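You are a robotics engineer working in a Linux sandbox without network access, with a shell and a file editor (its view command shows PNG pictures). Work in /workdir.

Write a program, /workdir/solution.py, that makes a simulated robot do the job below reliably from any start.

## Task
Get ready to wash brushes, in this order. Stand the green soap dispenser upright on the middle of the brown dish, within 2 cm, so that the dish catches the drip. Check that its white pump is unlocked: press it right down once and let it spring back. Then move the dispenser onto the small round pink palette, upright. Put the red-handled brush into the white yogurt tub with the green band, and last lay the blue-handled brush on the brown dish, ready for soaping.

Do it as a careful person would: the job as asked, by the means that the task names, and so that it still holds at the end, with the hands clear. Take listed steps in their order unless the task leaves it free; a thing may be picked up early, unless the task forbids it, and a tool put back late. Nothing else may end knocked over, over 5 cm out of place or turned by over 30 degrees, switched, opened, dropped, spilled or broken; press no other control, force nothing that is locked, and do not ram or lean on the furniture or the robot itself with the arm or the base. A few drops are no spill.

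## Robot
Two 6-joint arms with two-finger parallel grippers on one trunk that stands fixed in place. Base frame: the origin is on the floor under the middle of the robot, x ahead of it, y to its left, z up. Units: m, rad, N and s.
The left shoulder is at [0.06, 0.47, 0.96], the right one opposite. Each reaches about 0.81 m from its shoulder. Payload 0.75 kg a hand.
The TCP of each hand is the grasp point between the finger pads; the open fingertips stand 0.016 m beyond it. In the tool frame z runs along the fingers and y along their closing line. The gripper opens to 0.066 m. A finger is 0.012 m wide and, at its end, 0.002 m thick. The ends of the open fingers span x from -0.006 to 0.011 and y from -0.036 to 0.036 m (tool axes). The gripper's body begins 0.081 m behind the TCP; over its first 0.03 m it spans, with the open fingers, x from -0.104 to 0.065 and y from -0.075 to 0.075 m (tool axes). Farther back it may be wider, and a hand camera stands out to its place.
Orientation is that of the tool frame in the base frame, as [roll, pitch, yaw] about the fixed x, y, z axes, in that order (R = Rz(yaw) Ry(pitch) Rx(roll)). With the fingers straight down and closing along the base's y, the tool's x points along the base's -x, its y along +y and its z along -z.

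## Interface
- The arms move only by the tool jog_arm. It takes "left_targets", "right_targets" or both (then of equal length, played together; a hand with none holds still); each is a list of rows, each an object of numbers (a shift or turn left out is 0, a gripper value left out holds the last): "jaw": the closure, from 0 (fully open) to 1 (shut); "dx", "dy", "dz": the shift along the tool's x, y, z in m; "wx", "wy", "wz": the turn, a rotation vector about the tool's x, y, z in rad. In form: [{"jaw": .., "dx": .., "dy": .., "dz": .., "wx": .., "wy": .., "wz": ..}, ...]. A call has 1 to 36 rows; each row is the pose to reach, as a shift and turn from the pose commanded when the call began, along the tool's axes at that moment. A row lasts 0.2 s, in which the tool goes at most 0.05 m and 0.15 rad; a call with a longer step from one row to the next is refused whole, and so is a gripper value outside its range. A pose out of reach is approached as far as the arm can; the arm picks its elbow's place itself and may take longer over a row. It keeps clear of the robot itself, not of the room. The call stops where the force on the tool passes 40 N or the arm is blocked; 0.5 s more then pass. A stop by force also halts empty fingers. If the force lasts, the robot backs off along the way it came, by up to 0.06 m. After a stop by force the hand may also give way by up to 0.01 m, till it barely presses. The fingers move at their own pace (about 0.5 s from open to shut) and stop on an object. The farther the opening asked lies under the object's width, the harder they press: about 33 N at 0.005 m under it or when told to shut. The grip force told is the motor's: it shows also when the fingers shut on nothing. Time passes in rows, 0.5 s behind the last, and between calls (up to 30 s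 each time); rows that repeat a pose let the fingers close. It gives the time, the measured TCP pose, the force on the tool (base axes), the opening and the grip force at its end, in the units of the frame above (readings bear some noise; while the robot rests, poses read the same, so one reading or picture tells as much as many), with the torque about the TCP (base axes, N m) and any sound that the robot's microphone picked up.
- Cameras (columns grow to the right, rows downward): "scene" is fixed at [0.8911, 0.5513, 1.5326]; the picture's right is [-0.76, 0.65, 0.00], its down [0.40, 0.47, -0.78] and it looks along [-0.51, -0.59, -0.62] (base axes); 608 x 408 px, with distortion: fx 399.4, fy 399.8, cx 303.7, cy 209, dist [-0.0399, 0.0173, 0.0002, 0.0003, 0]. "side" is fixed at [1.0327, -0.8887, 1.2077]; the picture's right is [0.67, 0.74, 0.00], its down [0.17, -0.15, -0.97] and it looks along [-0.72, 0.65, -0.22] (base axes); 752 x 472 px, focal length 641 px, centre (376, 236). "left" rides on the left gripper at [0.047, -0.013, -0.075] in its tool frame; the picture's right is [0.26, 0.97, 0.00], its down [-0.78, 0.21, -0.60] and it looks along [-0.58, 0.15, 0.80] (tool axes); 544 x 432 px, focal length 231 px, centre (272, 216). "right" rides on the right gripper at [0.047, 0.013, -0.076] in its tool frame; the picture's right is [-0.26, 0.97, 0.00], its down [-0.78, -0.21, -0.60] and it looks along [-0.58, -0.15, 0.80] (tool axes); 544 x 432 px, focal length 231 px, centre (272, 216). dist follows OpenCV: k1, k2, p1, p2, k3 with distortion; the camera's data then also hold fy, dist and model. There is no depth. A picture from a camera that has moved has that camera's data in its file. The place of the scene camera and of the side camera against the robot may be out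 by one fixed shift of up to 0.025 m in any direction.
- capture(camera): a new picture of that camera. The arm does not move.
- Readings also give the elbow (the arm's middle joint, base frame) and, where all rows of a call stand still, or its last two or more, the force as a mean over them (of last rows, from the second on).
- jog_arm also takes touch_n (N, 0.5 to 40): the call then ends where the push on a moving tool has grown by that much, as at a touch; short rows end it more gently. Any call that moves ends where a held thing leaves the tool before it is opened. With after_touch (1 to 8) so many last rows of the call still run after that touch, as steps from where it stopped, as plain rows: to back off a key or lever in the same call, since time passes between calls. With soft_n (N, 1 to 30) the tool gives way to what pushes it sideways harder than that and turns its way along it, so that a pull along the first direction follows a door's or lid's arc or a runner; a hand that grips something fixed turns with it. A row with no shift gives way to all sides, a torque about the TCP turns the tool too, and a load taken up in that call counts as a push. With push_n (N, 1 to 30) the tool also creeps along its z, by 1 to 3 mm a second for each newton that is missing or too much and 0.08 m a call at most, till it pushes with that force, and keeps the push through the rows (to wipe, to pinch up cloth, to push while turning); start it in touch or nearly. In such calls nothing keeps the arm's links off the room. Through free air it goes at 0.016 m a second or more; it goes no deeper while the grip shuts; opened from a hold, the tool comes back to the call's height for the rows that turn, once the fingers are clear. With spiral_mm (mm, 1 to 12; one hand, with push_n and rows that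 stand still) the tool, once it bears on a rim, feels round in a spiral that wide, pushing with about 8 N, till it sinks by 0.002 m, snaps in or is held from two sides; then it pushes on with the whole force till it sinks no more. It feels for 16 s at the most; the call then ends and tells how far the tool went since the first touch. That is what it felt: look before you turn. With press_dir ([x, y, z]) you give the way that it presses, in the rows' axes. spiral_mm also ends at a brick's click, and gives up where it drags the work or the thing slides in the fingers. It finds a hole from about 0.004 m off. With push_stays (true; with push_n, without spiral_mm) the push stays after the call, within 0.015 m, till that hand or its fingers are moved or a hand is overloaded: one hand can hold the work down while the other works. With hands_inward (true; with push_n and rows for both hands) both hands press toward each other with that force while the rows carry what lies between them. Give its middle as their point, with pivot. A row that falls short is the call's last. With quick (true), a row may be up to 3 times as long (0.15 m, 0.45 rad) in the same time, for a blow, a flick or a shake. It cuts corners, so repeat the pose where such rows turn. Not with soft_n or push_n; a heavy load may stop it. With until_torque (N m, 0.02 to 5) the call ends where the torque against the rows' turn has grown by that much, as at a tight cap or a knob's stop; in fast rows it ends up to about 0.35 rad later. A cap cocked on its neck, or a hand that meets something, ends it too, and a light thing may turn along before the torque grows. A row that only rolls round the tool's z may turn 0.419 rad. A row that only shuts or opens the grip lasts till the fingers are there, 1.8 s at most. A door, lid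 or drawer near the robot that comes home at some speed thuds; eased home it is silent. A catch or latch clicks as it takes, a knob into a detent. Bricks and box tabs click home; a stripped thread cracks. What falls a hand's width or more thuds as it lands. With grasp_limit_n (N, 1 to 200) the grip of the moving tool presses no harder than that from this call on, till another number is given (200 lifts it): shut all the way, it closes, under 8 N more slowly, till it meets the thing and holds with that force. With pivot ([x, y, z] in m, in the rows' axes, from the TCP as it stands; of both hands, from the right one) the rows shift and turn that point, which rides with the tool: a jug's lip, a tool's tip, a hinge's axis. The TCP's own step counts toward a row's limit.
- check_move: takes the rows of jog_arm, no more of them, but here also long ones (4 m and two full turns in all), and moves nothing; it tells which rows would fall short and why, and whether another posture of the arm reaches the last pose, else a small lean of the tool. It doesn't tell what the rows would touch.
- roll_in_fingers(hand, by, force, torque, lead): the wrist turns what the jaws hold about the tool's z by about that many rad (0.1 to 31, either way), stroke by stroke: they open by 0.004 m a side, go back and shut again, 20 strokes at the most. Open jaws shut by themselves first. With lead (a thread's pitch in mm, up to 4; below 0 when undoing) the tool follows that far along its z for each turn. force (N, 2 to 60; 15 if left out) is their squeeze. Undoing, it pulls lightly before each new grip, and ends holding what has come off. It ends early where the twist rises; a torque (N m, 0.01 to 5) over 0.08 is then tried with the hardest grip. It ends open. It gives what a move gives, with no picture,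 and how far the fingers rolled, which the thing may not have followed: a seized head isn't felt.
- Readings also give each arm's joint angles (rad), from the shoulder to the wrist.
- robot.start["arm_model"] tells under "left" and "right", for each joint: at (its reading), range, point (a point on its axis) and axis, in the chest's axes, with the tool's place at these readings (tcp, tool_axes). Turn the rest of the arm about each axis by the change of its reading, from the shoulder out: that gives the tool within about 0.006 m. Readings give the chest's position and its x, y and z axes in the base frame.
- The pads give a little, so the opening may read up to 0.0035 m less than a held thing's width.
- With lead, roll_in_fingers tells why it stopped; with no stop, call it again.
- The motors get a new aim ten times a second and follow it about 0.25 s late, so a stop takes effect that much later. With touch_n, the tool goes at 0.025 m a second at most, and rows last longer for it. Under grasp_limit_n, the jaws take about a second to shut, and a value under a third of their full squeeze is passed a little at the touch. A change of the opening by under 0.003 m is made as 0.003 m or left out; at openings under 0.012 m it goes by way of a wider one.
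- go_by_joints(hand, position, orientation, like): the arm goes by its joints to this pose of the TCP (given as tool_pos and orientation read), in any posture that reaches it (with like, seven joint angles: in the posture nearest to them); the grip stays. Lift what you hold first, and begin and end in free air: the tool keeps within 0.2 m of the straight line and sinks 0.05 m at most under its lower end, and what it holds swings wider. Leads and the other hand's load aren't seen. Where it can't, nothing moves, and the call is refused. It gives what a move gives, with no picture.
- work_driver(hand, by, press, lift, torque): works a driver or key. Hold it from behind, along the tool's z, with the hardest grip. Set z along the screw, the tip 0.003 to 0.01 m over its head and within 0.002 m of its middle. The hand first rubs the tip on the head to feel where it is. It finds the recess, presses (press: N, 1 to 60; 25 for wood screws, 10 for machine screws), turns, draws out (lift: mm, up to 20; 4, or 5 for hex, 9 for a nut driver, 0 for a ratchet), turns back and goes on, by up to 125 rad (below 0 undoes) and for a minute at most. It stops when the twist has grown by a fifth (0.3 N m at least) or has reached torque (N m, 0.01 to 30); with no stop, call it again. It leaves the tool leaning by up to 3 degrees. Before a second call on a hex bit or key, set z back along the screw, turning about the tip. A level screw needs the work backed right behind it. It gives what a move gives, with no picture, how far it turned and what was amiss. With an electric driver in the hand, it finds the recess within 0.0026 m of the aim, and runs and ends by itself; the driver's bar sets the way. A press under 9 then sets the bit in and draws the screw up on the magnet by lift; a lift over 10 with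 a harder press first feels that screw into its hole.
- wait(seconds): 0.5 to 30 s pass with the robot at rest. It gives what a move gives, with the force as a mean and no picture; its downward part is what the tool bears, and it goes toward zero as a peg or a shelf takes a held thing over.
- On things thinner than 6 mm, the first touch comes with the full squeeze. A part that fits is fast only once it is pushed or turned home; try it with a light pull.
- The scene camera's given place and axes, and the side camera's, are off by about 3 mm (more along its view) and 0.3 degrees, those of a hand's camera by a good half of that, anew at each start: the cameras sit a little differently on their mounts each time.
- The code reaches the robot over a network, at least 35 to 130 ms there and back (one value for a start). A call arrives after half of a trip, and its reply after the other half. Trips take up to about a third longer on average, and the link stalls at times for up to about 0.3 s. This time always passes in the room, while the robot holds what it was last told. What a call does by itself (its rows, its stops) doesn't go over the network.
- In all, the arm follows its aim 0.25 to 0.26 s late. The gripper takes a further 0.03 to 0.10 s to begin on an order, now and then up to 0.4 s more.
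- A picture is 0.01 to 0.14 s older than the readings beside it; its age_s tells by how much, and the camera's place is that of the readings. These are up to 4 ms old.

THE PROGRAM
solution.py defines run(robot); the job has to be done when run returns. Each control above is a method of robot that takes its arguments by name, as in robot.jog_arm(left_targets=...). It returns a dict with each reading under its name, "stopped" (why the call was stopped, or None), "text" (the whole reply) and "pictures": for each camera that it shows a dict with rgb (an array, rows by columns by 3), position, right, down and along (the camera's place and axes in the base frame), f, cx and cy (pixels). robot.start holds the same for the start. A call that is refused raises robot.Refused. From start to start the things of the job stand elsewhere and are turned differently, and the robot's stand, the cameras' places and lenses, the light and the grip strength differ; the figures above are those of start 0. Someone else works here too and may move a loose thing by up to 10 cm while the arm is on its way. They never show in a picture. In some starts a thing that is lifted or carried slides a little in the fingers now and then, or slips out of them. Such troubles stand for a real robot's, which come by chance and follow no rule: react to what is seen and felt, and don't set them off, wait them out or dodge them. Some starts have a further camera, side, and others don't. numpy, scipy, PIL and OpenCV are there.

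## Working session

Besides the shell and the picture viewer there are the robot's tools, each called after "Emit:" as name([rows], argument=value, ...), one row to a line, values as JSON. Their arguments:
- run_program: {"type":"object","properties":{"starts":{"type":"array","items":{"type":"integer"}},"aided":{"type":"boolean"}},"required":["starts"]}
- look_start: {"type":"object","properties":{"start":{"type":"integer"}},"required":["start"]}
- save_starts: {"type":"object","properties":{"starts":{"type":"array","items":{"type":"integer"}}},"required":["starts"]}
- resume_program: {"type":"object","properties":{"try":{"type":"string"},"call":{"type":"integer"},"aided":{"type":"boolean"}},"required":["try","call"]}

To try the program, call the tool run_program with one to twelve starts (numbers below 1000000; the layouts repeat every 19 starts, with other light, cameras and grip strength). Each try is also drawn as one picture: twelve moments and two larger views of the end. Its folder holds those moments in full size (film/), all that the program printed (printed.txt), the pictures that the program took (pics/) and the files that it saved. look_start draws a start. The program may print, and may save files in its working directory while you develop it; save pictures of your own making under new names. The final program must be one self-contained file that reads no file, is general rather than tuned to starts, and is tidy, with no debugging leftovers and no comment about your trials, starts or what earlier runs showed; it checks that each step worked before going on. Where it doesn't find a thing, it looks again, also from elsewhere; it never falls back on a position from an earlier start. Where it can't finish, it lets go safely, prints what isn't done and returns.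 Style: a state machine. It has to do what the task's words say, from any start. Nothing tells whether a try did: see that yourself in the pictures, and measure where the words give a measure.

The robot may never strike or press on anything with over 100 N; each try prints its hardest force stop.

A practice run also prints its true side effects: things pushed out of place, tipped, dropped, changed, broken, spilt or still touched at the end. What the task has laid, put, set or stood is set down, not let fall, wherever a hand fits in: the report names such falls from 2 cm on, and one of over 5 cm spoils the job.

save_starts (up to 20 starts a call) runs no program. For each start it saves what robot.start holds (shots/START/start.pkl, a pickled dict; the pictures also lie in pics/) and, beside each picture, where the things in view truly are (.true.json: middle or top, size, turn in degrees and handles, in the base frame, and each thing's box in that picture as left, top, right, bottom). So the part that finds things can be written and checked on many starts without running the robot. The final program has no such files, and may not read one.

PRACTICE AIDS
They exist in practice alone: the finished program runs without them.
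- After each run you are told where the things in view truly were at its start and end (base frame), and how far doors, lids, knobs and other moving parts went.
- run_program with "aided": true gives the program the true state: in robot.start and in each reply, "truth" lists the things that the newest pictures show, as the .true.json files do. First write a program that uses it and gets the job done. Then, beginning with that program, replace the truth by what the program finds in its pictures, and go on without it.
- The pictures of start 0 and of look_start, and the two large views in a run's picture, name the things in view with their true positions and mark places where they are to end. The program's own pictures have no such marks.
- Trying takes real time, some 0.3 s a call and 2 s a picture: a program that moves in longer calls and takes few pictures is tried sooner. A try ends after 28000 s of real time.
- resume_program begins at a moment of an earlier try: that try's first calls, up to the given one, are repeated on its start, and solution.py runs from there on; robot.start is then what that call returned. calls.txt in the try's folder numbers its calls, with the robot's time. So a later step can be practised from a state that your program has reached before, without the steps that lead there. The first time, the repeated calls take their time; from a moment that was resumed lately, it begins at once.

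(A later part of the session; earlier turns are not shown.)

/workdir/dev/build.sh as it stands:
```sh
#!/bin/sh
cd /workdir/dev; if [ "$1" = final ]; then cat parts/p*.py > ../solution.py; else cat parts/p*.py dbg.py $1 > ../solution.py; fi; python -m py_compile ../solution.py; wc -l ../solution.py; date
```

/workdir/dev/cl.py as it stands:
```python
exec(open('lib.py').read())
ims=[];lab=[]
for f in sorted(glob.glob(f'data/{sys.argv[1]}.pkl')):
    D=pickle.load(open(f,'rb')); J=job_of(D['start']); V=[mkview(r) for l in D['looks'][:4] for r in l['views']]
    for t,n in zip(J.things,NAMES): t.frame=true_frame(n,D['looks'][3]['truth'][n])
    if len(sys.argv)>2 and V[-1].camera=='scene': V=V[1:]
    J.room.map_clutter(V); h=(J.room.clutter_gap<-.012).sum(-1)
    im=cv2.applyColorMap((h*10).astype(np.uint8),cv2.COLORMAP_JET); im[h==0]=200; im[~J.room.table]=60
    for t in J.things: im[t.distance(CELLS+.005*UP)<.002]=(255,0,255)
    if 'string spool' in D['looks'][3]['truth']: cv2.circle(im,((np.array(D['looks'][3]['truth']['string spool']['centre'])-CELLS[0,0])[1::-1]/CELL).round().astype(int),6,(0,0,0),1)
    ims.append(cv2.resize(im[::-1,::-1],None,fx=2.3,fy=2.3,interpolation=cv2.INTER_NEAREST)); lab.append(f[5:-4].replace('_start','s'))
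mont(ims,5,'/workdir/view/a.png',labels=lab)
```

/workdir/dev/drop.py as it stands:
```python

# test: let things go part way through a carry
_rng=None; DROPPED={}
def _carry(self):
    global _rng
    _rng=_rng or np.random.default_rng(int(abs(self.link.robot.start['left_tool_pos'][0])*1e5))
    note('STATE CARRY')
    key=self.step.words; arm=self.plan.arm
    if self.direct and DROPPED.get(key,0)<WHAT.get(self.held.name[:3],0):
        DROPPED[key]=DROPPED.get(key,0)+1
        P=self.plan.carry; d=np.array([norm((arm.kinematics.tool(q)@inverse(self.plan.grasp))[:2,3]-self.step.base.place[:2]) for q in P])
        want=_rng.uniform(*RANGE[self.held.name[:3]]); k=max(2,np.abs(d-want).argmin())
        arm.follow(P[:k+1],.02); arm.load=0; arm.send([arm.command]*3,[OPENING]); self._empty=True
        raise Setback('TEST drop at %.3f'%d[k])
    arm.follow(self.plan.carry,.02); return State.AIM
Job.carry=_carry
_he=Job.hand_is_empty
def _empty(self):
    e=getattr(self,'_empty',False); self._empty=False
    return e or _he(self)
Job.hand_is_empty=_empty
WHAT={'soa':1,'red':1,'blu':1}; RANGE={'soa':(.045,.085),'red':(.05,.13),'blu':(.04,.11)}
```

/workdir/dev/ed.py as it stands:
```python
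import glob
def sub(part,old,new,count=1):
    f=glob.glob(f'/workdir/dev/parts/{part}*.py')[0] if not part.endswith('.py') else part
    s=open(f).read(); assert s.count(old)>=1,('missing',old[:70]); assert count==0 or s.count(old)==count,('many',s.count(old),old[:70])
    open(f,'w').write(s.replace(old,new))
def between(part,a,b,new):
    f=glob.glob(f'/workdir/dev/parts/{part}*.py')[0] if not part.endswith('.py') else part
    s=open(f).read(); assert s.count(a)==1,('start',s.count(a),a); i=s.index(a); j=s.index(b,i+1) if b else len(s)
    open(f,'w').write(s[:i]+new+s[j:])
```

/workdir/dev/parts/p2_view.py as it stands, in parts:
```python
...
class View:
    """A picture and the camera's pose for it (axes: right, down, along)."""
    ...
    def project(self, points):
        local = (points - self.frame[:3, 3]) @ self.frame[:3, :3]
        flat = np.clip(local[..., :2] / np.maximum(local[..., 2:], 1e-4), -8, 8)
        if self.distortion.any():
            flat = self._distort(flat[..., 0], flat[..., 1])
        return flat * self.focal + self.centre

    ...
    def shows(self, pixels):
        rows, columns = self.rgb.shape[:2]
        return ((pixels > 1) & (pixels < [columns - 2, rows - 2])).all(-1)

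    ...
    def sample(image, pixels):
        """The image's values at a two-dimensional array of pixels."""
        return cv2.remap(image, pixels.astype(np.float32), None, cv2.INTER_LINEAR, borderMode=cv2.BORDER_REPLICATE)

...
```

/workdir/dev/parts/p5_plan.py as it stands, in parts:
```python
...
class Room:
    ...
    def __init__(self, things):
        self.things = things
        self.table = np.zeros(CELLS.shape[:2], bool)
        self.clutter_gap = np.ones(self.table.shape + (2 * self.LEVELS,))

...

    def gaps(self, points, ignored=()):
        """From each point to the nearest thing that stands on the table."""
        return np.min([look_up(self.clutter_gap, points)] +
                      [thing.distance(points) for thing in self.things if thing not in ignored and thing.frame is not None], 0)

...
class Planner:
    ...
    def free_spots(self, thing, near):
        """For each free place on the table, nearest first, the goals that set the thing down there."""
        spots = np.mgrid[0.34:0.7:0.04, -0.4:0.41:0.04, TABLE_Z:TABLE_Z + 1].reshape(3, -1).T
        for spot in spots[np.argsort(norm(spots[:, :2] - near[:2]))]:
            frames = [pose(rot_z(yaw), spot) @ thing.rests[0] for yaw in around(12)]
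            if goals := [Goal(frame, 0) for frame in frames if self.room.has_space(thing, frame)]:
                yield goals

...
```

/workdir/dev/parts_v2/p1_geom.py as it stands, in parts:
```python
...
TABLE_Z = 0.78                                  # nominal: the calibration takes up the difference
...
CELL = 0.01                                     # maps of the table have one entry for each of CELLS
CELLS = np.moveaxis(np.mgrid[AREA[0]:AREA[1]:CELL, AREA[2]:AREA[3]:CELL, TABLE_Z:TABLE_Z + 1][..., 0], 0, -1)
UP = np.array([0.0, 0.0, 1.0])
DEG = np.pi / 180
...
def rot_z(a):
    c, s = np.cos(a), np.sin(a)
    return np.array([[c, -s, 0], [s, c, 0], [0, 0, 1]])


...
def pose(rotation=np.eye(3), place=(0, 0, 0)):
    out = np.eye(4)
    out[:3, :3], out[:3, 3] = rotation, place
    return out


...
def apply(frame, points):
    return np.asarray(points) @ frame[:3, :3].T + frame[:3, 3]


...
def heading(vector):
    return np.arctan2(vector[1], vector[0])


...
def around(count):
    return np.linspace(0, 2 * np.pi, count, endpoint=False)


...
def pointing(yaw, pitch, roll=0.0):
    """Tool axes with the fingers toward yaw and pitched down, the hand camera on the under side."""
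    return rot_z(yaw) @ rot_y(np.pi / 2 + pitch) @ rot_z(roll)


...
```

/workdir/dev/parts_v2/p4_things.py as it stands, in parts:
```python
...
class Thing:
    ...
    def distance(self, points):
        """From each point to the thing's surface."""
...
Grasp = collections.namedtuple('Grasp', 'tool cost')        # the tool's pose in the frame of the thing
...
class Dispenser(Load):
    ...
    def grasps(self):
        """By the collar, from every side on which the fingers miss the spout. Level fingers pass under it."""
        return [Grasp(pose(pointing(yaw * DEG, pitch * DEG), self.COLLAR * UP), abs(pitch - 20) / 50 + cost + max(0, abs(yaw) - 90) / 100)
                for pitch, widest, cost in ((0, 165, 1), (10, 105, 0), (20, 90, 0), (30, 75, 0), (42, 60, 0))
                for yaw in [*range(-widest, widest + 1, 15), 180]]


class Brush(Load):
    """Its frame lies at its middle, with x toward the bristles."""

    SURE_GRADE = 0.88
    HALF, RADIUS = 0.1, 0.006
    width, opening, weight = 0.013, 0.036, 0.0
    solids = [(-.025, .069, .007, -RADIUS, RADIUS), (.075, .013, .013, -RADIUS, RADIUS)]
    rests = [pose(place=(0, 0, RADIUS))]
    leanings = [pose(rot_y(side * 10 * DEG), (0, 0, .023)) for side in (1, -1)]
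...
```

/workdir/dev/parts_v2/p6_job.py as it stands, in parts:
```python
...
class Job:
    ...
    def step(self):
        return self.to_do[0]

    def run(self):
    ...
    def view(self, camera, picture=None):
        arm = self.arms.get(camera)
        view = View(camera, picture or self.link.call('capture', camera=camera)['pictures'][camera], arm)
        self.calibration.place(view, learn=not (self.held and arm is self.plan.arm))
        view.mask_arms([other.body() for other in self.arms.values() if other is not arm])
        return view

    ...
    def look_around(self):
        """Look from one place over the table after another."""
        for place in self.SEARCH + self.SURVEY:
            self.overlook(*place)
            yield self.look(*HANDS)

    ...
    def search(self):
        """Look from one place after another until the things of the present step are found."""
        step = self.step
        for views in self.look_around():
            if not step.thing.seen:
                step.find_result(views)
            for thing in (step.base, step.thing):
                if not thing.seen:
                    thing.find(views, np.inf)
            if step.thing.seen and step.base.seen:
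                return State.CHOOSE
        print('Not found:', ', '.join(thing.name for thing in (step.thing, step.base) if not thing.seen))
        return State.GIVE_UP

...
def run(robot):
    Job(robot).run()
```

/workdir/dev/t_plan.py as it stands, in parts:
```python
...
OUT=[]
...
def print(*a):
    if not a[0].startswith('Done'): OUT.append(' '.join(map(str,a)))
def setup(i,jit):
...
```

View /workdir/view/a.png

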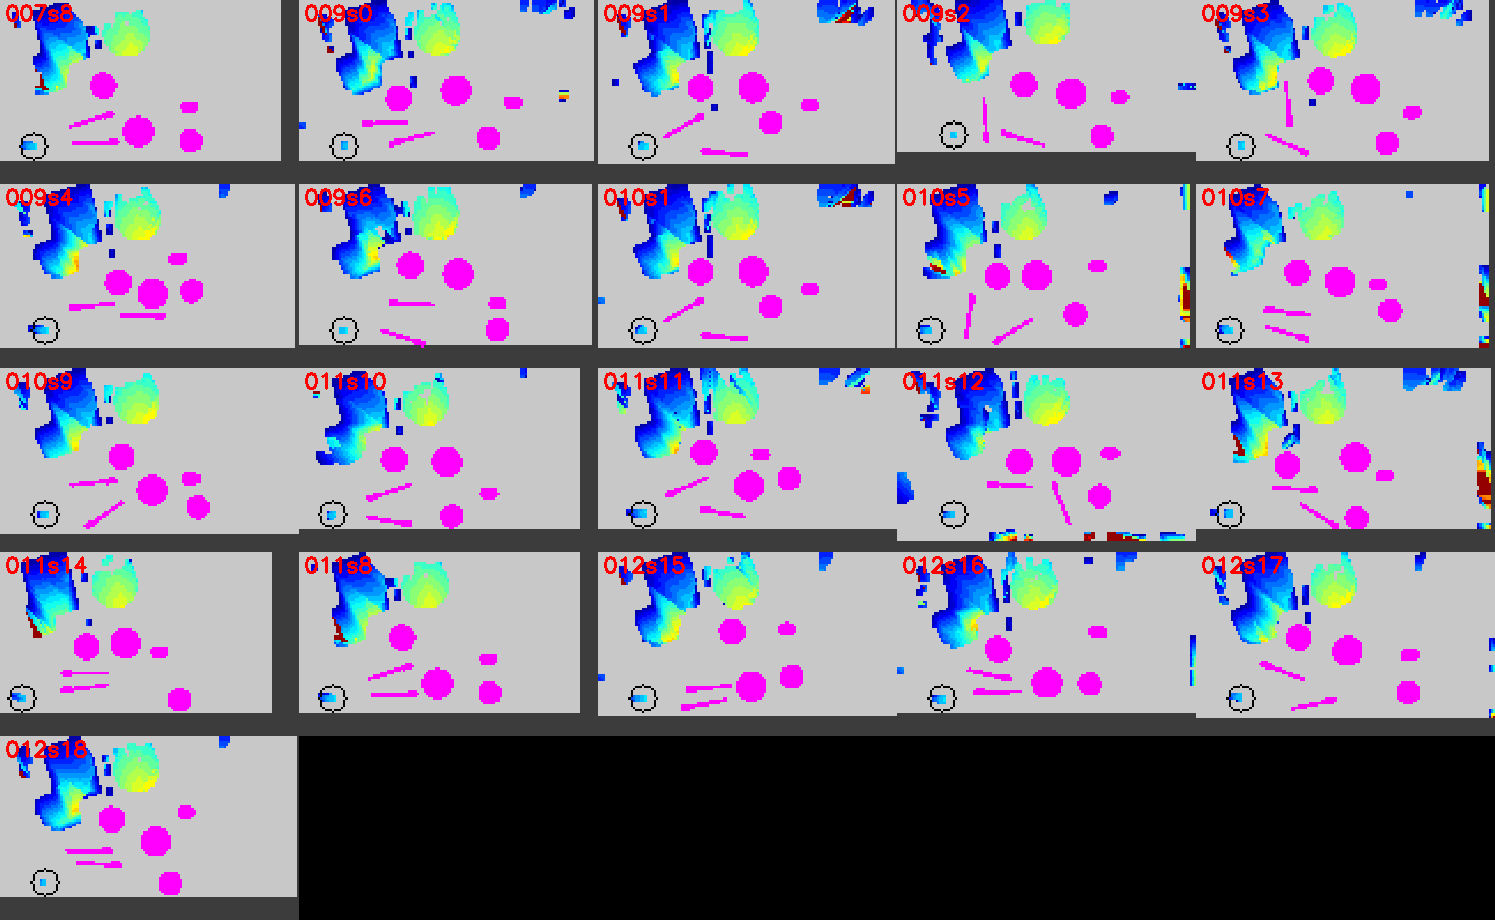

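```bash
cd /workdir/dev; cat > x.py <<'E'
from ed import *
between('p5',"        self.clutter_gap = np.ones(","    def gaps(",'''        self.clutter = np.zeros(self.table.shape + (2 * self.LEVELS,), bool)
        self.clutter_gap = np.ones(self.clutter.shape)

    @staticmethod
    def votes(points, views, mask_of):
        """In how many pictures each point lies within a mask."""
        pixels = [view.project(points) for view in views]
        return np.sum([view.shows(at) & (view.sample(mask_of(view), at) > 0.5) for view, at in zip(views, pixels)], 0)

    def map_clutter(self, views):
        """Find the table's extent, and where something unknown hides it from every camera."""
        bare = self.votes(CELLS, views, View.bare_table)
        in_sight = self.votes(CELLS, views, lambda view: 1 - view.colours['robot']) > 1
        self.table = np.outer(np.maximum.accumulate((bare > 1).mean(1) > 0.2), (bare > 0).mean(0) > 0.15)
        inner = ndimage.binary_erosion(self.table, np.ones((5, 13)))
        unknown = np.all([thing.distance(CELLS) > 0.015 for thing in self.things], 0)
        covered = ndimage.binary_opening(inner & in_sight & unknown & (bare == 0), np.ones((3, 3)))
        self.clutter[covered, :self.LEVELS] = True
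        self.carve(views)

    def carve(self, views):
        """Space is free from where a camera has seen bare table through it upward."""
        covered = self.clutter.any(-1)
        if covered.any():
            columns = CELLS[covered][:, None] + np.arange(self.LEVELS)[:, None] * CELL * UP
            self.clutter[covered, :self.LEVELS] &= np.cumsum(self.votes(columns, views, View.bare_table), axis=1) == 0
        self.clutter_gap[:] = (ndimage.distance_transform_edt(~self.clutter) - 1.5) * CELL if self.clutter.any() else 1

''')
sub('p6',"""        for views in self.look_around():
            if not step.thing.seen:
""","""        for views in self.look_around():
            self.room.carve(views)
            if not step.thing.seen:
""")
E
python x.py; python cl.py '*' 1; grep -n "clutter" t_plan.py
```

```text
19:Room.map_clutter=mc
```

View /workdir/view/a.png

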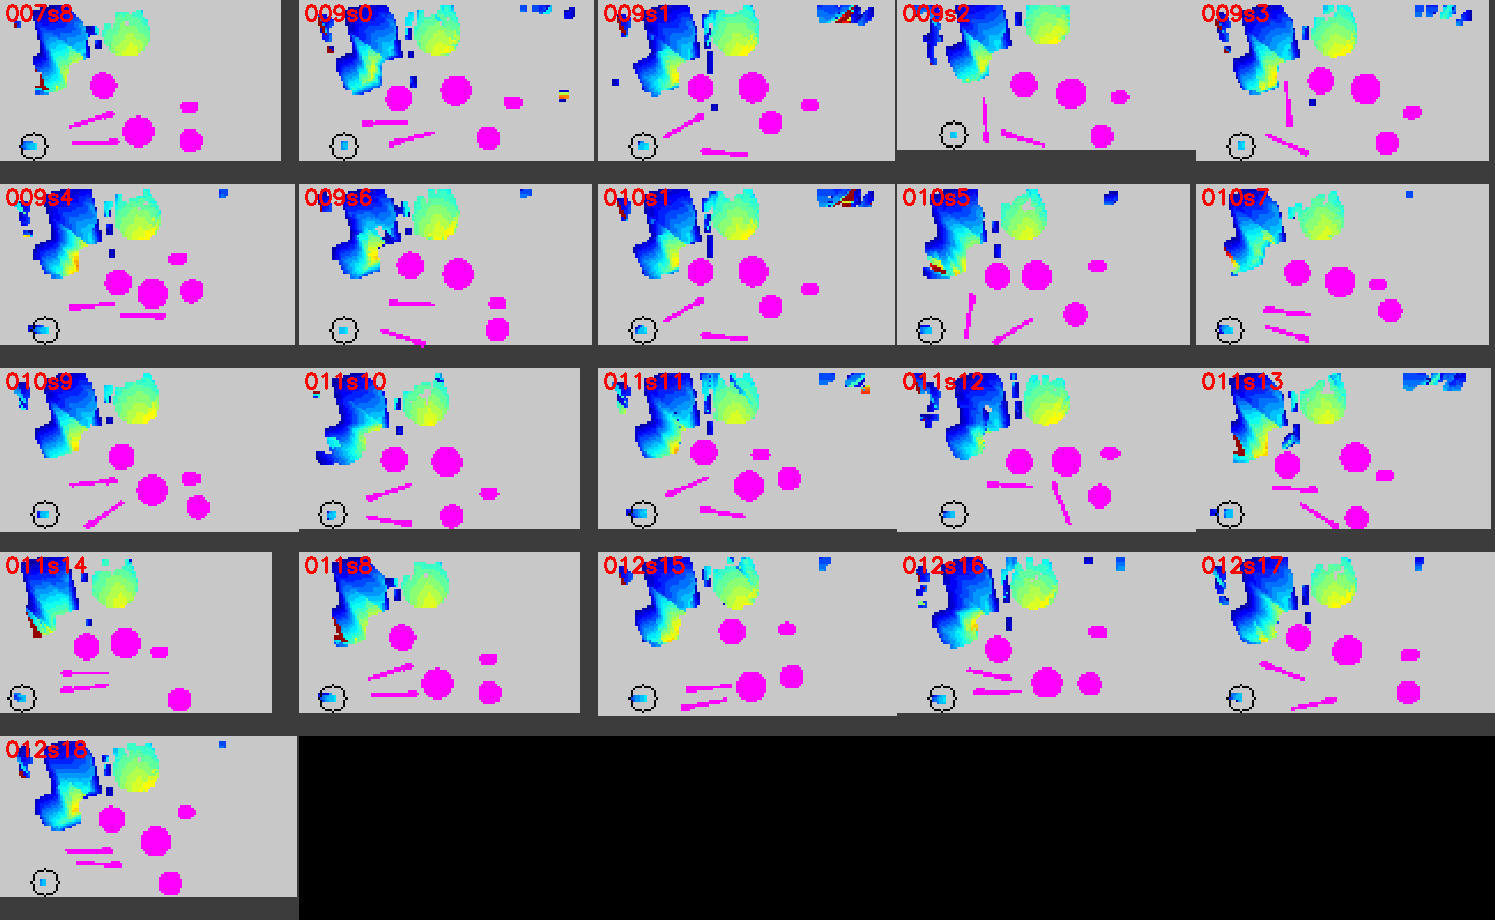

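```bash
cd /workdir/dev; for s in 15 16 18; do grep -n "find soap\|TRUE soap\|PRINT" ../runs/012_start$s/notes.txt | sed -n '3,14p' | cut -c1-170; echo; done; cat t_plan.py
```

```text
28:26   find soap dispenser 0.67  (658.9 -177.3 848.5) yaw -104 tilt 0.0 err (-4.1 -2.3 0.5) tyaw 90.0 ttilt 0
32:29 PRINT Setback: TEST drop at 0.059.
39:34     TRUE soap dispenser [0.57, -0.075, 0.804] 71.0 90 [0.777, 0.832] None
40:36   find soap dispenser 0.99  (566.5 -77.1 805.0) yaw -110 tilt 90.0 err (-3.5 -2.1 1.0) tyaw 71.0 ttilt 90
47:36 PRINT Setback: no way was found to move the soap dispenser.
52:41   find soap dispenser 1.00  (566.8 -77.1 805.0) yaw -110 tilt 90.0 err (-3.2 -2.1 1.0) tyaw 71.0 ttilt 90
59:41 PRINT Setback: no way was found to move the soap dispenser.
64:46   find soap dispenser 0.97  (566.8 -77.0 805.0) yaw -110 tilt 90.0 err (-3.2 -2.0 1.0) tyaw 71.0 ttilt 90
71:46 PRINT Setback: no way was found to move the soap dispenser.
76:51   find soap dispenser 0.98  (566.8 -77.3 805.0) yaw -110 tilt 90.0 err (-3.2 -2.3 1.0) tyaw 71.0 ttilt 90
83:51 PRINT Setback: no way was found to move the soap dispenser.
88:56   find soap dispenser 0.98  (566.7 -77.1 805.0) yaw -110 tilt 90.0 err (-3.3 -2.1 1.0) tyaw 71.0 ttilt 90

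27:25   find soap dispenser 0.64  (646.6 -225.5 848.5) yaw -86 tilt 0.0 err (-1.4 2.5 0.5) tyaw 90.0 ttilt 0
31:28 PRINT Setback: TEST drop at 0.059.
38:33     TRUE soap dispenser [0.591, -0.11, 0.804] 50.0 90 [0.777, 0.832] None
39:35   find soap dispenser 1.09  (589.5 -107.3 805.0) yaw -130 tilt 90.0 err (-1.5 2.7 1.0) tyaw 50.0 ttilt 90
46:35 PRINT Setback: no way was found to move the soap dispenser.
51:40   find soap dispenser 1.06  (589.4 -107.0 805.0) yaw -131 tilt 90.0 err (-1.6 3.0 1.0) tyaw 50.0 ttilt 90
58:40 PRINT Setback: no way was found to move the soap dispenser.
63:45   find soap dispenser 1.07  (589.5 -107.0 805.0) yaw -131 tilt 90.0 err (-1.5 3.0 1.0) tyaw 50.0 ttilt 90
70:45 PRINT Setback: no way was found to move the soap dispenser.
75:50   find soap dispenser 1.07  (589.4 -107.0 805.0) yaw -131 tilt 90.0 err (-1.6 3.0 1.0) tyaw 50.0 ttilt 90
82:50 PRINT Setback: no way was found to move the soap dispenser.
87:55   find soap dispenser 1.07  (589.4 -106.9 805.0) yaw -131 tilt 90.0 err (-1.6 3.1 1.0) tyaw 50.0 ttilt 90

27:25   find soap dispenser 0.66  (666.4 -156.1 848.5) yaw -89 tilt 0.0 err (2.4 4.9 0.5) tyaw 90.0 ttilt 0
31:28 PRINT Setback: TEST drop at 0.055.
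38:33     TRUE soap dispenser [0.695, -0.114, 0.804] 46.0 90 [0.777, 0.832] None
39:35   find soap dispenser 1.06  (696.1 -108.2 805.0) yaw -134 tilt 90.0 err (1.1 5.8 1.0) tyaw 46.0 ttilt 90
46:35 PRINT Setback: no way was found to move the soap dispenser.
51:40   find soap dispenser 1.06  (695.4 -108.5 805.0) yaw -134 tilt 90.0 err (0.4 5.5 1.0) tyaw 46.0 ttilt 90
58:40 PRINT Setback: no way was found to move the soap dispenser.
63:45   find soap dispenser 1.06  (695.6 -108.4 805.0) yaw -134 tilt 90.0 err (0.6 5.6 1.0) tyaw 46.0 ttilt 90
70:45 PRINT Setback: no way was found to move the soap dispenser.
75:50   find soap dispenser 1.07  (695.7 -108.4 805.0) yaw -134 tilt 90.0 err (0.7 5.6 1.0) tyaw 46.0 ttilt 90
82:50 PRINT Setback: no way was found to move the soap dispenser.
87:55   find soap dispenser 1.07  (695.7 -108.3 805.0) yaw -134 tilt 90.0 err (0.7 5.7 1.0) tyaw 46.0 ttilt 90

"""Runs the whole state machine on a kinematic mock with perfect perception."""
exec(open('lib.py').read())
class Mock:
    Refused=Refused
    def __init__(s,start): s.start=start; s.r=dict(start); s.K=kins(start); s.n=0; s.rows=0
    def go_by_joints(s,**k): return dict(s.r,stopped=None,text='')
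def fake_follow(self,path,pace=0.03,learn=True,width=None):
    T=self.kinematics.chain(path[-1])[2]; r=self.link.readings; self.link.robot.n+=1
    r[self.hand+'_tool_pos']=T[:3,3]; r[self.hand+'_orientation']=Rotation.from_matrix(T[:3,:3]).as_euler('xyz')
    if width is not None: r[self.hand+'_grip_width']=width
Arm.follow=fake_follow
def fake_grip(self,w,squeeze=False): self.link.readings[self.hand+'_grip_width']=w
Arm.grip=fake_grip
Job.view=lambda *a:None
import warnings; warnings.simplefilter('ignore')
def find(self,*a,**k): self.seen=True; return 1
Thing.find=Load.find_in_hand=find; Brush.map_decoys=lambda *a:0; PutIn.find_result=lambda *a:1; Dispenser.pump_is_up=lambda *a:True
def mc(self,v): self.table=CELLS[...,0]>.3
Room.map_clutter=mc
OUT=[]
_take=Job.take
def take(self):
    p=self.plan; t=self.to_do[0].thing; K=p.arm.kinematics
    hs=[apply(K.tool(q)@inverse(p.grasp),t.skin)[:,2].min()-TABLE_Z for q in p.carry]
    OUT.append('%s:%s x%.0f p%.0f>%.0f h%.0f m%.2f'%(t.name[:1],p.arm.hand[0].upper(),p.grasp[0,3]*1e3,-np.arcsin(K.tool(p.approach[-1])[2,2])/DEG,-np.arcsin(K.tool(p.retreat[0])[2,2])/DEG,max(hs)*1e3,min(K.margins(q).min() for q in p.carry)))
    return _take(self)
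Job.take=take
def press(self):
    p=self.plan; OUT.append('P:%s p%.0f'%(p.arm.hand[0].upper(),-np.arcsin(p.grasp[2,2])/DEG)); self.draw_near(); self.finish_step(); return State.CHOOSE
Job.press=press
_lo=Planner.lookout
def lookout(self,plan,target,e=False):
    p=_lo(self,plan,target,e)
    if p is None or np.allclose(p[-1],self.arms[OTHER[plan.arm.hand]].rest): OUT.append('nolook')
    return p
Planner.lookout=lookout
import builtins
def print(*a):
    if not a[0].startswith('Done'): OUT.append(' '.join(map(str,a)))
def setup(i,jit):
    global J
    T=truth(i%40); J=Job(Mock(shot(i%40))); rng=np.random.default_rng(i)
    for t,n in zip(J.things,NAMES):
        d=T[n]; c=np.array(d['centre']); t.seen=True
        t.frame=pose(rot_z((d['yaw']+(180 if n==NAMES[0] else 0))*DEG*(t.turns>1)),[*c[:2],TABLE_Z])@t.rests[0]
    for t in J.things if jit else []:
        for _ in range(30):
            a=rng.uniform(0,7); F=nudged(t.frame,np.r_[jit*rng.uniform(.3,1)*rot_z(a)[:,0],0,0,rng.normal()*.4])
            sk=apply(F,t.skin)
            if J.room.gaps(sk,[t]).min()>.015 and F[0,3]>.34 and F[0,3]<.7: t.frame=F; break
    return J
if __name__=='__main__':
  jit=float(sys.argv[1])
  for i in eval(sys.argv[2]):
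    if len(truth(i%40))<7: continue
    setup(i,jit); OUT.clear(); t0=time.time(); J.run()
    builtins.print(i,'%.0fs'%(time.time()-t0),' | '.join(dict.fromkeys(OUT))[:420],flush=True)
```

```bash
cd /workdir/dev; cat > x.py <<'E'
from ed import *
between('p4','''        """By the collar, from every side''',"class Brush",'''        """By the collar, from every side on which the fingers miss the spout. Level fingers pass under it.

        Fingers that point toward the head, from a flat side, serve a dispenser that has fallen over.
        """
        sides = [(pitch, yaw, cost) for pitch, widest, cost in ((0, 165, 1), (10, 105, 0), (20, 90, 0), (30, 75, 0), (42, 60, 0))
                 for yaw in [*range(-widest, widest + 1, 15), 180]]
        sides += [(pitch, side * yaw, 2) for pitch in (-12, -24, -36) for yaw in (70, 90, 110) for side in (1, -1)]
        return [Grasp(pose(pointing(yaw * DEG, pitch * DEG), self.COLLAR * UP),
                      cost + abs(pitch - 20) / 50 + max(0, abs(yaw) - 90) / 100) for pitch, yaw, cost in sides]


''')
sub('p5',"""        spots = np.mgrid[0.34:0.7:0.04, -0.4:0.41:0.04, TABLE_Z:TABLE_Z + 1].reshape(3, -1).T
""","""        spots = np.mgrid[0.34:0.7:0.04, -0.4:0.41:0.04, TABLE_Z:TABLE_Z + 1].reshape(3, -1).T
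        rests = [thing.rests[0]] + [rest for rest in thing.rests[1:] if rest[2, :3] @ thing.frame[2, :3] > 0.7]
""")
sub('p5',"frames = [pose(rot_z(yaw), spot) @ thing.rests[0] for yaw in around(12)]","frames = [pose(rot_z(yaw), spot) @ rest for yaw in around(12) for rest in rests]")
sub('p5','the goals that set the thing down there."""','the goals that set the thing down there, upright or as it is."""')
E
python x.py; cat > t_lie.py <<'E'
import sys; A=sys.argv; __name__='x'
exec(open('t_plan.py').read())
for i in eval(A[1]):
    J=setup(i,0); d,dish=J.things[0],J.things[2]; rng=np.random.default_rng(i)
    for _ in range(100):
        a=rng.uniform(0,7); side=rng.integers(1,3); F=pose(rot_z(a+rng.normal()*.3+(np.pi/2 if side==1 else -np.pi/2)),dish.place+rng.uniform(.07,.1)*rot_z(a)[:,0])@d.rests[side]
        sk=apply(F,d.skin)
        if J.room.gaps(sk,[d]).min()>.002 and sk[:,0].min()>.3: break
    d.frame=F; OUT.clear(); t0=time.time(); J.MOST_TRIES=3; J.to_do=J.to_do[:1]; J.lasting=[]; J.run()
    builtins.print(i,apply(F,d.COLLAR*UP)[:2].round(2),'%.0f'%(heading(F[:,2])/DEG),'%.0fs'%(time.time()-t0),' | '.join(dict.fromkeys(OUT))[:150],flush=True)
E
nproc; (timeout 550 python t_lie.py "range(0,15)" > o1 2>&1 & timeout 550 python t_lie.py "range(15,30)" > o2 2>&1; wait); cat o1 o2
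```

```text
2
0 [ 0.58 -0.23] -94 2s s:R x0 p72>10 h48 m0.37
1 [0.48 0.14] 133 20s s:L x0 p57>30 h21 m0.18 | s:R x0 p10>10 h48 m0.35
2 [ 0.53 -0.3 ] -100 1s s:R x0 p70>20 h48 m0.52
3 [0.78 0.04] 42 0s Setback: no way was found to move the soap dispenser. | Not done: stand the dispenser on the dish.
4 [ 0.42 -0.21] -116 7s s:R x0 p70>20 h48 m0.18
5 [ 0.75 -0.09] -41 0s Setback: no way was found to move the soap dispenser. | Not done: stand the dispenser on the dish.
6 [0.78 0.08] 34 0s Setback: no way was found to move the soap dispenser. | Not done: stand the dispenser on the dish.
7 [0.51 0.2 ] 103 1s s:L x0 p57>30 h114 m0.24
8 [ 0.63 -0.  ] -14 0s Setback: no way was found to move the soap dispenser. | Not done: stand the dispenser on the dish.
9 [ 0.65 -0.11] -39 0s Setback: no way was found to move the soap dispenser. | Not done: stand the dispenser on the dish.
10 [0.78 0.06] 10 0s Setback: no way was found to move the soap dispenser. | Not done: stand the dispenser on the dish.
11 [0.6  0.15] 50 0s Setback: no way was found to move the soap dispenser. | Not done: stand the dispenser on the dish.
12 [0.7  0.07] 63 0s Setback: no way was found to move the soap dispenser. | Not done: stand the dispenser on the dish.
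13 [ 0.81 -0.06] 3 0s Setback: no way was found to move the soap dispenser. | Not done: stand the dispenser on the dish.
14 [ 0.76 -0.04] -54 0s Setback: no way was found to move the soap dispenser. | Not done: stand the dispenser on the dish.
15 [ 0.63 -0.08] -9 1s s:R x0 p49>49 h12 m0.16 | s:R x0 p67>-12 h48 m0.25
16 [ 0.61 -0.08] -24 1s s:R x0 p49>49 h45 m0.13 | nolook | s:R x0 p72>10 h48 m0.39
17 [ 0.75 -0.11] -30 0s Setback: no way was found to move the soap dispenser. | Not done: stand the dispenser on the dish.
18 [0.7 0.1] 45 0s Setback: no way was found to move the soap dispenser. | Not done: stand the dispenser on the dish.
19 [ 0.41 -0.01] 176 2s s:R x0 p72>10 h48 m0.40
20 [0.49 0.14] 136 21s s:L x0 p57>30 h36 m0.34 | s:R x0 p10>10 h47 m0.35
21 [ 0.5 -0.3] -121 1s s:R x0 p70>20 h47 m0.49
22 [0.46 0.06] 125 3s s:L x0 p72>10 h25 m0.24 | s:R x0 p-0>0 h47 m0.30
23 [ 0.71 -0.05] -18 0s Setback: no way was found to move the soap dispenser. | Not done: stand the dispenser on the dish.
24 [0.75 0.19] 51 0s Setback: no way was found to move the soap dispenser. | Not done: stand the dispenser on the dish.
25 [ 0.82 -0.01] 17 0s Setback: no way was found to move the soap dispenser. | Not done: stand the dispenser on the dish.
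26 [ 0.38 -0.08] -143 6s s:R x0 p70>20 h13 m0.17 | s:L x0 p20>20 h47 m0.45
27 [ 0.49 -0.15] -64 0s s:R x0 p65>20 h48 m0.50
28 [ 0.65 -0.09] -22 0s Setback: no way was found to move the soap dispenser. | Not done: stand the dispenser on the dish.
29 [0.78 0.07] 17 0s Setback: no way was found to move the soap dispenser. | Not done: stand the dispenser on the dish.
```

```bash
cd /workdir/dev; sed -i "s/^WHAT=.*; RANGE/WHAT={'soa':0,'red':1,'blu':1}; RANGE/" drop.py; tail -1 drop.py; ./build.sh drop.py
```

```text
WHAT={'soa':0,'red':1,'blu':1}; RANGE={'soa':(.045,.085),'red':(.05,.13),'blu':(.04,.11)}
1823 ../solution.py
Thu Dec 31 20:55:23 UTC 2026
```

Emit:
run_program(starts=[17,18,16,15], aided=true)

```text
start 17: the program ran to its end; ended at 396 s after 249 calls; force stops 0; side effects: none; picture: runs/013_start17/film.png
truly, at the start (base frame, m): soap dispenser middle [0.549, -0.282, 0.848], turned 90.0 degrees; glazed dish middle [0.567, -0.013, 0.793], turned -140.0 degrees; soap dispenser pump middle [0.549, -0.292, 0.938], slid to -0.0 (shut 0.0, open 0.013); round palette middle [0.386, -0.275, 0.786], turned 116.0 degrees; wash brush middle [0.479, 0.274, 0.786], turned 69.0 degrees; yogurt tub middle [0.624, 0.198, 0.844], turned -118.0 degrees; glaze brush middle [0.335, 0.137, 0.786], turned -78.0 degrees
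truly, at the end (base frame, m): soap dispenser middle [0.387, -0.275, 0.861], turned 90.0 degrees; glazed dish middle [0.567, -0.013, 0.793], turned -140.0 degrees; soap dispenser pump middle [0.388, -0.285, 0.95], slid to -0.0 (shut 0.0, open 0.013); round palette middle [0.386, -0.275, 0.786], turned 116.0 degrees; wash brush middle [0.623, 0.175, 0.877], turned 105.0 degrees; yogurt tub middle [0.624, 0.199, 0.844], turned -118.0 degrees; glaze brush middle [0.567, -0.014, 0.811], turned -49.0 degrees; string spool middle [0.36, 0.45, 0.818], turned 90.0 degrees; twine offcut middle [0.46, 0.454, 0.782]
truly, parts that move: soap dispenser pump slides from 0 (shut) to 13 (open) mm: -0 at the start, -0 to 13 on the way, -0 at the end; stickered laptop lid turns from 0 (shut) to 135 (open) degrees: 107 at the start, 107 to 107 on the way, 107 at the end
105 Setback: TEST drop at 0.115.
179 Setback: TEST drop at 0.040.
195 Setback: the fingers missed the blue brush.
211 Setback: the fingers missed the blue brush.

start 18: the program ran to its end; ended at 316 s after 177 calls; force stops 0; side effects: none; picture: runs/013_start18/film.png
truly, at the start (base frame, m): soap dispenser middle [0.664, -0.161, 0.848], turned 90.0 degrees; glazed dish middle [0.537, -0.031, 0.793], turned 175.0 degrees; soap dispenser pump middle [0.664, -0.171, 0.938], slid to -0.0 (shut 0.0, open 0.013); round palette middle [0.355, -0.094, 0.786], turned -68.0 degrees; wash brush middle [0.498, 0.258, 0.786], turned -90.0 degrees; yogurt tub middle [0.633, 0.161, 0.844], turned 0.0 degrees; glaze brush middle [0.44, 0.216, 0.786], turned -93.0 degrees; string spool middle [0.36, 0.45, 0.818], turned 90.0 degrees; twine offcut middle [0.46, 0.454, 0.782]
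truly, at the end (base frame, m): soap dispenser middle [0.535, -0.033, 0.855], turned 105.0 degrees; glazed dish middle [0.537, -0.031, 0.793], turned 175.0 degrees; soap dispenser pump middle [0.538, -0.043, 0.944], slid to -0.0 (shut 0.0, open 0.013); round palette middle [0.355, -0.094, 0.786], turned -68.0 degrees; wash brush middle [0.498, 0.258, 0.786], turned -90.0 degrees; yogurt tub middle [0.633, 0.161, 0.844], turned 0.0 degrees; glaze brush middle [0.44, 0.216, 0.786], turned -93.0 degrees; string spool middle [0.36, 0.45, 0.818], turned 90.0 degrees; twine offcut middle [0.46, 0.454, 0.782]
truly, parts that move: soap dispenser pump slides from 0 (shut) to 13 (open) mm: -0 at the start, -0 to 13 on the way, -0 at the end; stickered laptop lid turns from 0 (shut) to 135 (open) degrees: 107 at the start, 107 to 107 on the way, 107 at the end
94 Setback: no way was found to move the soap dispenser.
111 Setback: no way was found to move the soap dispenser.
127 Setback: no way was found to move the soap dispenser.
142 Setback: no way was found to move the soap dispenser.
159 Setback: no way was found to move the soap dispenser.
177 Not done: stand the dispenser on the palette.
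177 Not done: put the red brush into the tub.
177 Not done: lay the blue brush on the dish.

start 16: the program ran to its end; ended at 214 s after 146 calls; force stops 0; side effects: none; picture: runs/013_start16/film.png
truly, at the start (base frame, m): soap dispenser middle [0.648, -0.228, 0.848], turned 90.0 degrees; glazed dish middle [0.427, -0.005, 0.793], turned 144.0 degrees; soap dispenser pump middle [0.648, -0.238, 0.938], slid to -0.0 (shut 0.0, open 0.013); round palette middle [0.422, -0.191, 0.786], turned -22.0 degrees; wash brush middle [0.463, 0.242, 0.786], turned -102.0 degrees; yogurt tub middle [0.574, 0.206, 0.844], turned 80.0 degrees; glaze brush middle [0.388, 0.212, 0.786], turned 91.0 degrees; string spool middle [0.36, 0.45, 0.818], turned 90.0 degrees
truly, at the end (base frame, m): soap dispenser middle [0.423, -0.19, 0.861], turned 75.0 degrees; glazed dish middle [0.427, -0.005, 0.793], turned 144.0 degrees; soap dispenser pump middle [0.421, -0.199, 0.95], slid to -0.0 (shut 0.0, open 0.013); round palette middle [0.422, -0.191, 0.786], turned -22.0 degrees; wash brush middle [0.527, 0.233, 0.786], turned -106.0 degrees; yogurt tub middle [0.574, 0.206, 0.844], turned 80.0 degrees; glaze brush middle [0.388, 0.212, 0.786], turned 91.0 degrees; string spool middle [0.36, 0.45, 0.818], turned 90.0 degrees; twine offcut middle [0.46, 0.454, 0.782]
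truly, parts that move: soap dispenser pump slides from 0 (shut) to 13 (open) mm: -0 at the start, -0 to 13 on the way, -0 at the end; stickered laptop lid turns from 0 (shut) to 135 (open) degrees: 107 at the start, 107 to 107 on the way, 107 at the end
101 Setback: TEST drop at 0.090.
109 Setback: no way was found to move the red brush.
114 Setback: no way was found to move the red brush.
119 Setback: no way was found to move the red brush.
124 Setback: no way was found to move the red brush.
129 Setback: no way was found to move the red brush.
134 Setback: no way was found to move the red brush.
139 Setback: no way was found to move the red brush.
146 Not done: put the red brush into the tub.
146 Not done: lay the blue brush on the dish.

start 15: the program ran to its end; ended at 273 s after 167 calls; force stops 2, the hardest at 40 N; side effects: none; picture: runs/013_start15/film.png
truly, at the start (base frame, m): soap dispenser middle [0.663, -0.175, 0.848], turned 90.0 degrees; glazed dish middle [0.412, -0.021, 0.793], turned -174.0 degrees; soap dispenser pump middle [0.663, -0.185, 0.938], slid to -0.0 (shut 0.0, open 0.013); round palette middle [0.454, -0.196, 0.786], turned 138.0 degrees; wash brush middle [0.407, 0.165, 0.786], turned 95.0 degrees; yogurt tub middle [0.651, 0.063, 0.844], turned 177.0 degrees; glaze brush middle [0.336, 0.185, 0.786], turned 101.0 degrees
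truly, at the end (base frame, m): soap dispenser middle [0.456, -0.196, 0.861], turned 76.0 degrees; glazed dish middle [0.412, -0.021, 0.793], turned -174.0 degrees; soap dispenser pump middle [0.454, -0.206, 0.95], slid to -0.0 (shut 0.0, open 0.013); round palette middle [0.454, -0.196, 0.786], turned 138.0 degrees; wash brush middle [0.633, 0.073, 0.876], turned -7.0 degrees; yogurt tub middle [0.655, 0.068, 0.844], turned -180.0 degrees; glaze brush middle [0.413, -0.021, 0.811], turned 123.0 degrees; string spool middle [0.36, 0.45, 0.818], turned 90.0 degrees; twine offcut middle [0.46, 0.454, 0.782]; card set middle [0.64, 0.388, 0.819], turned 108.0 degrees; card set middle [0.645, 0.386, 0.822], turned 120.0 degrees; card set middle [0.649, 0.387, 0.825], turned 112.0 degrees; card set middle [0.655, 0.383, 0.828], turned 117.0 degrees; card set middle [0.638, 0.393, 0.816], turned 116.0 degrees; paperback book middle [0.643, 0.365, 0.797], turned 110.0 degrees
truly, parts that move: soap dispenser pump slides from 0 (shut) to 13 (open) mm: -0 at the start, -0 to 13 on the way, -0 at the end; stickered laptop lid turns from 0 (shut) to 135 (open) degrees: 107 at the start, 107 to 107 on the way, 107 at the end
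109 Setback: TEST drop at 0.062.
129 Setback: TEST drop at 0.055.
```

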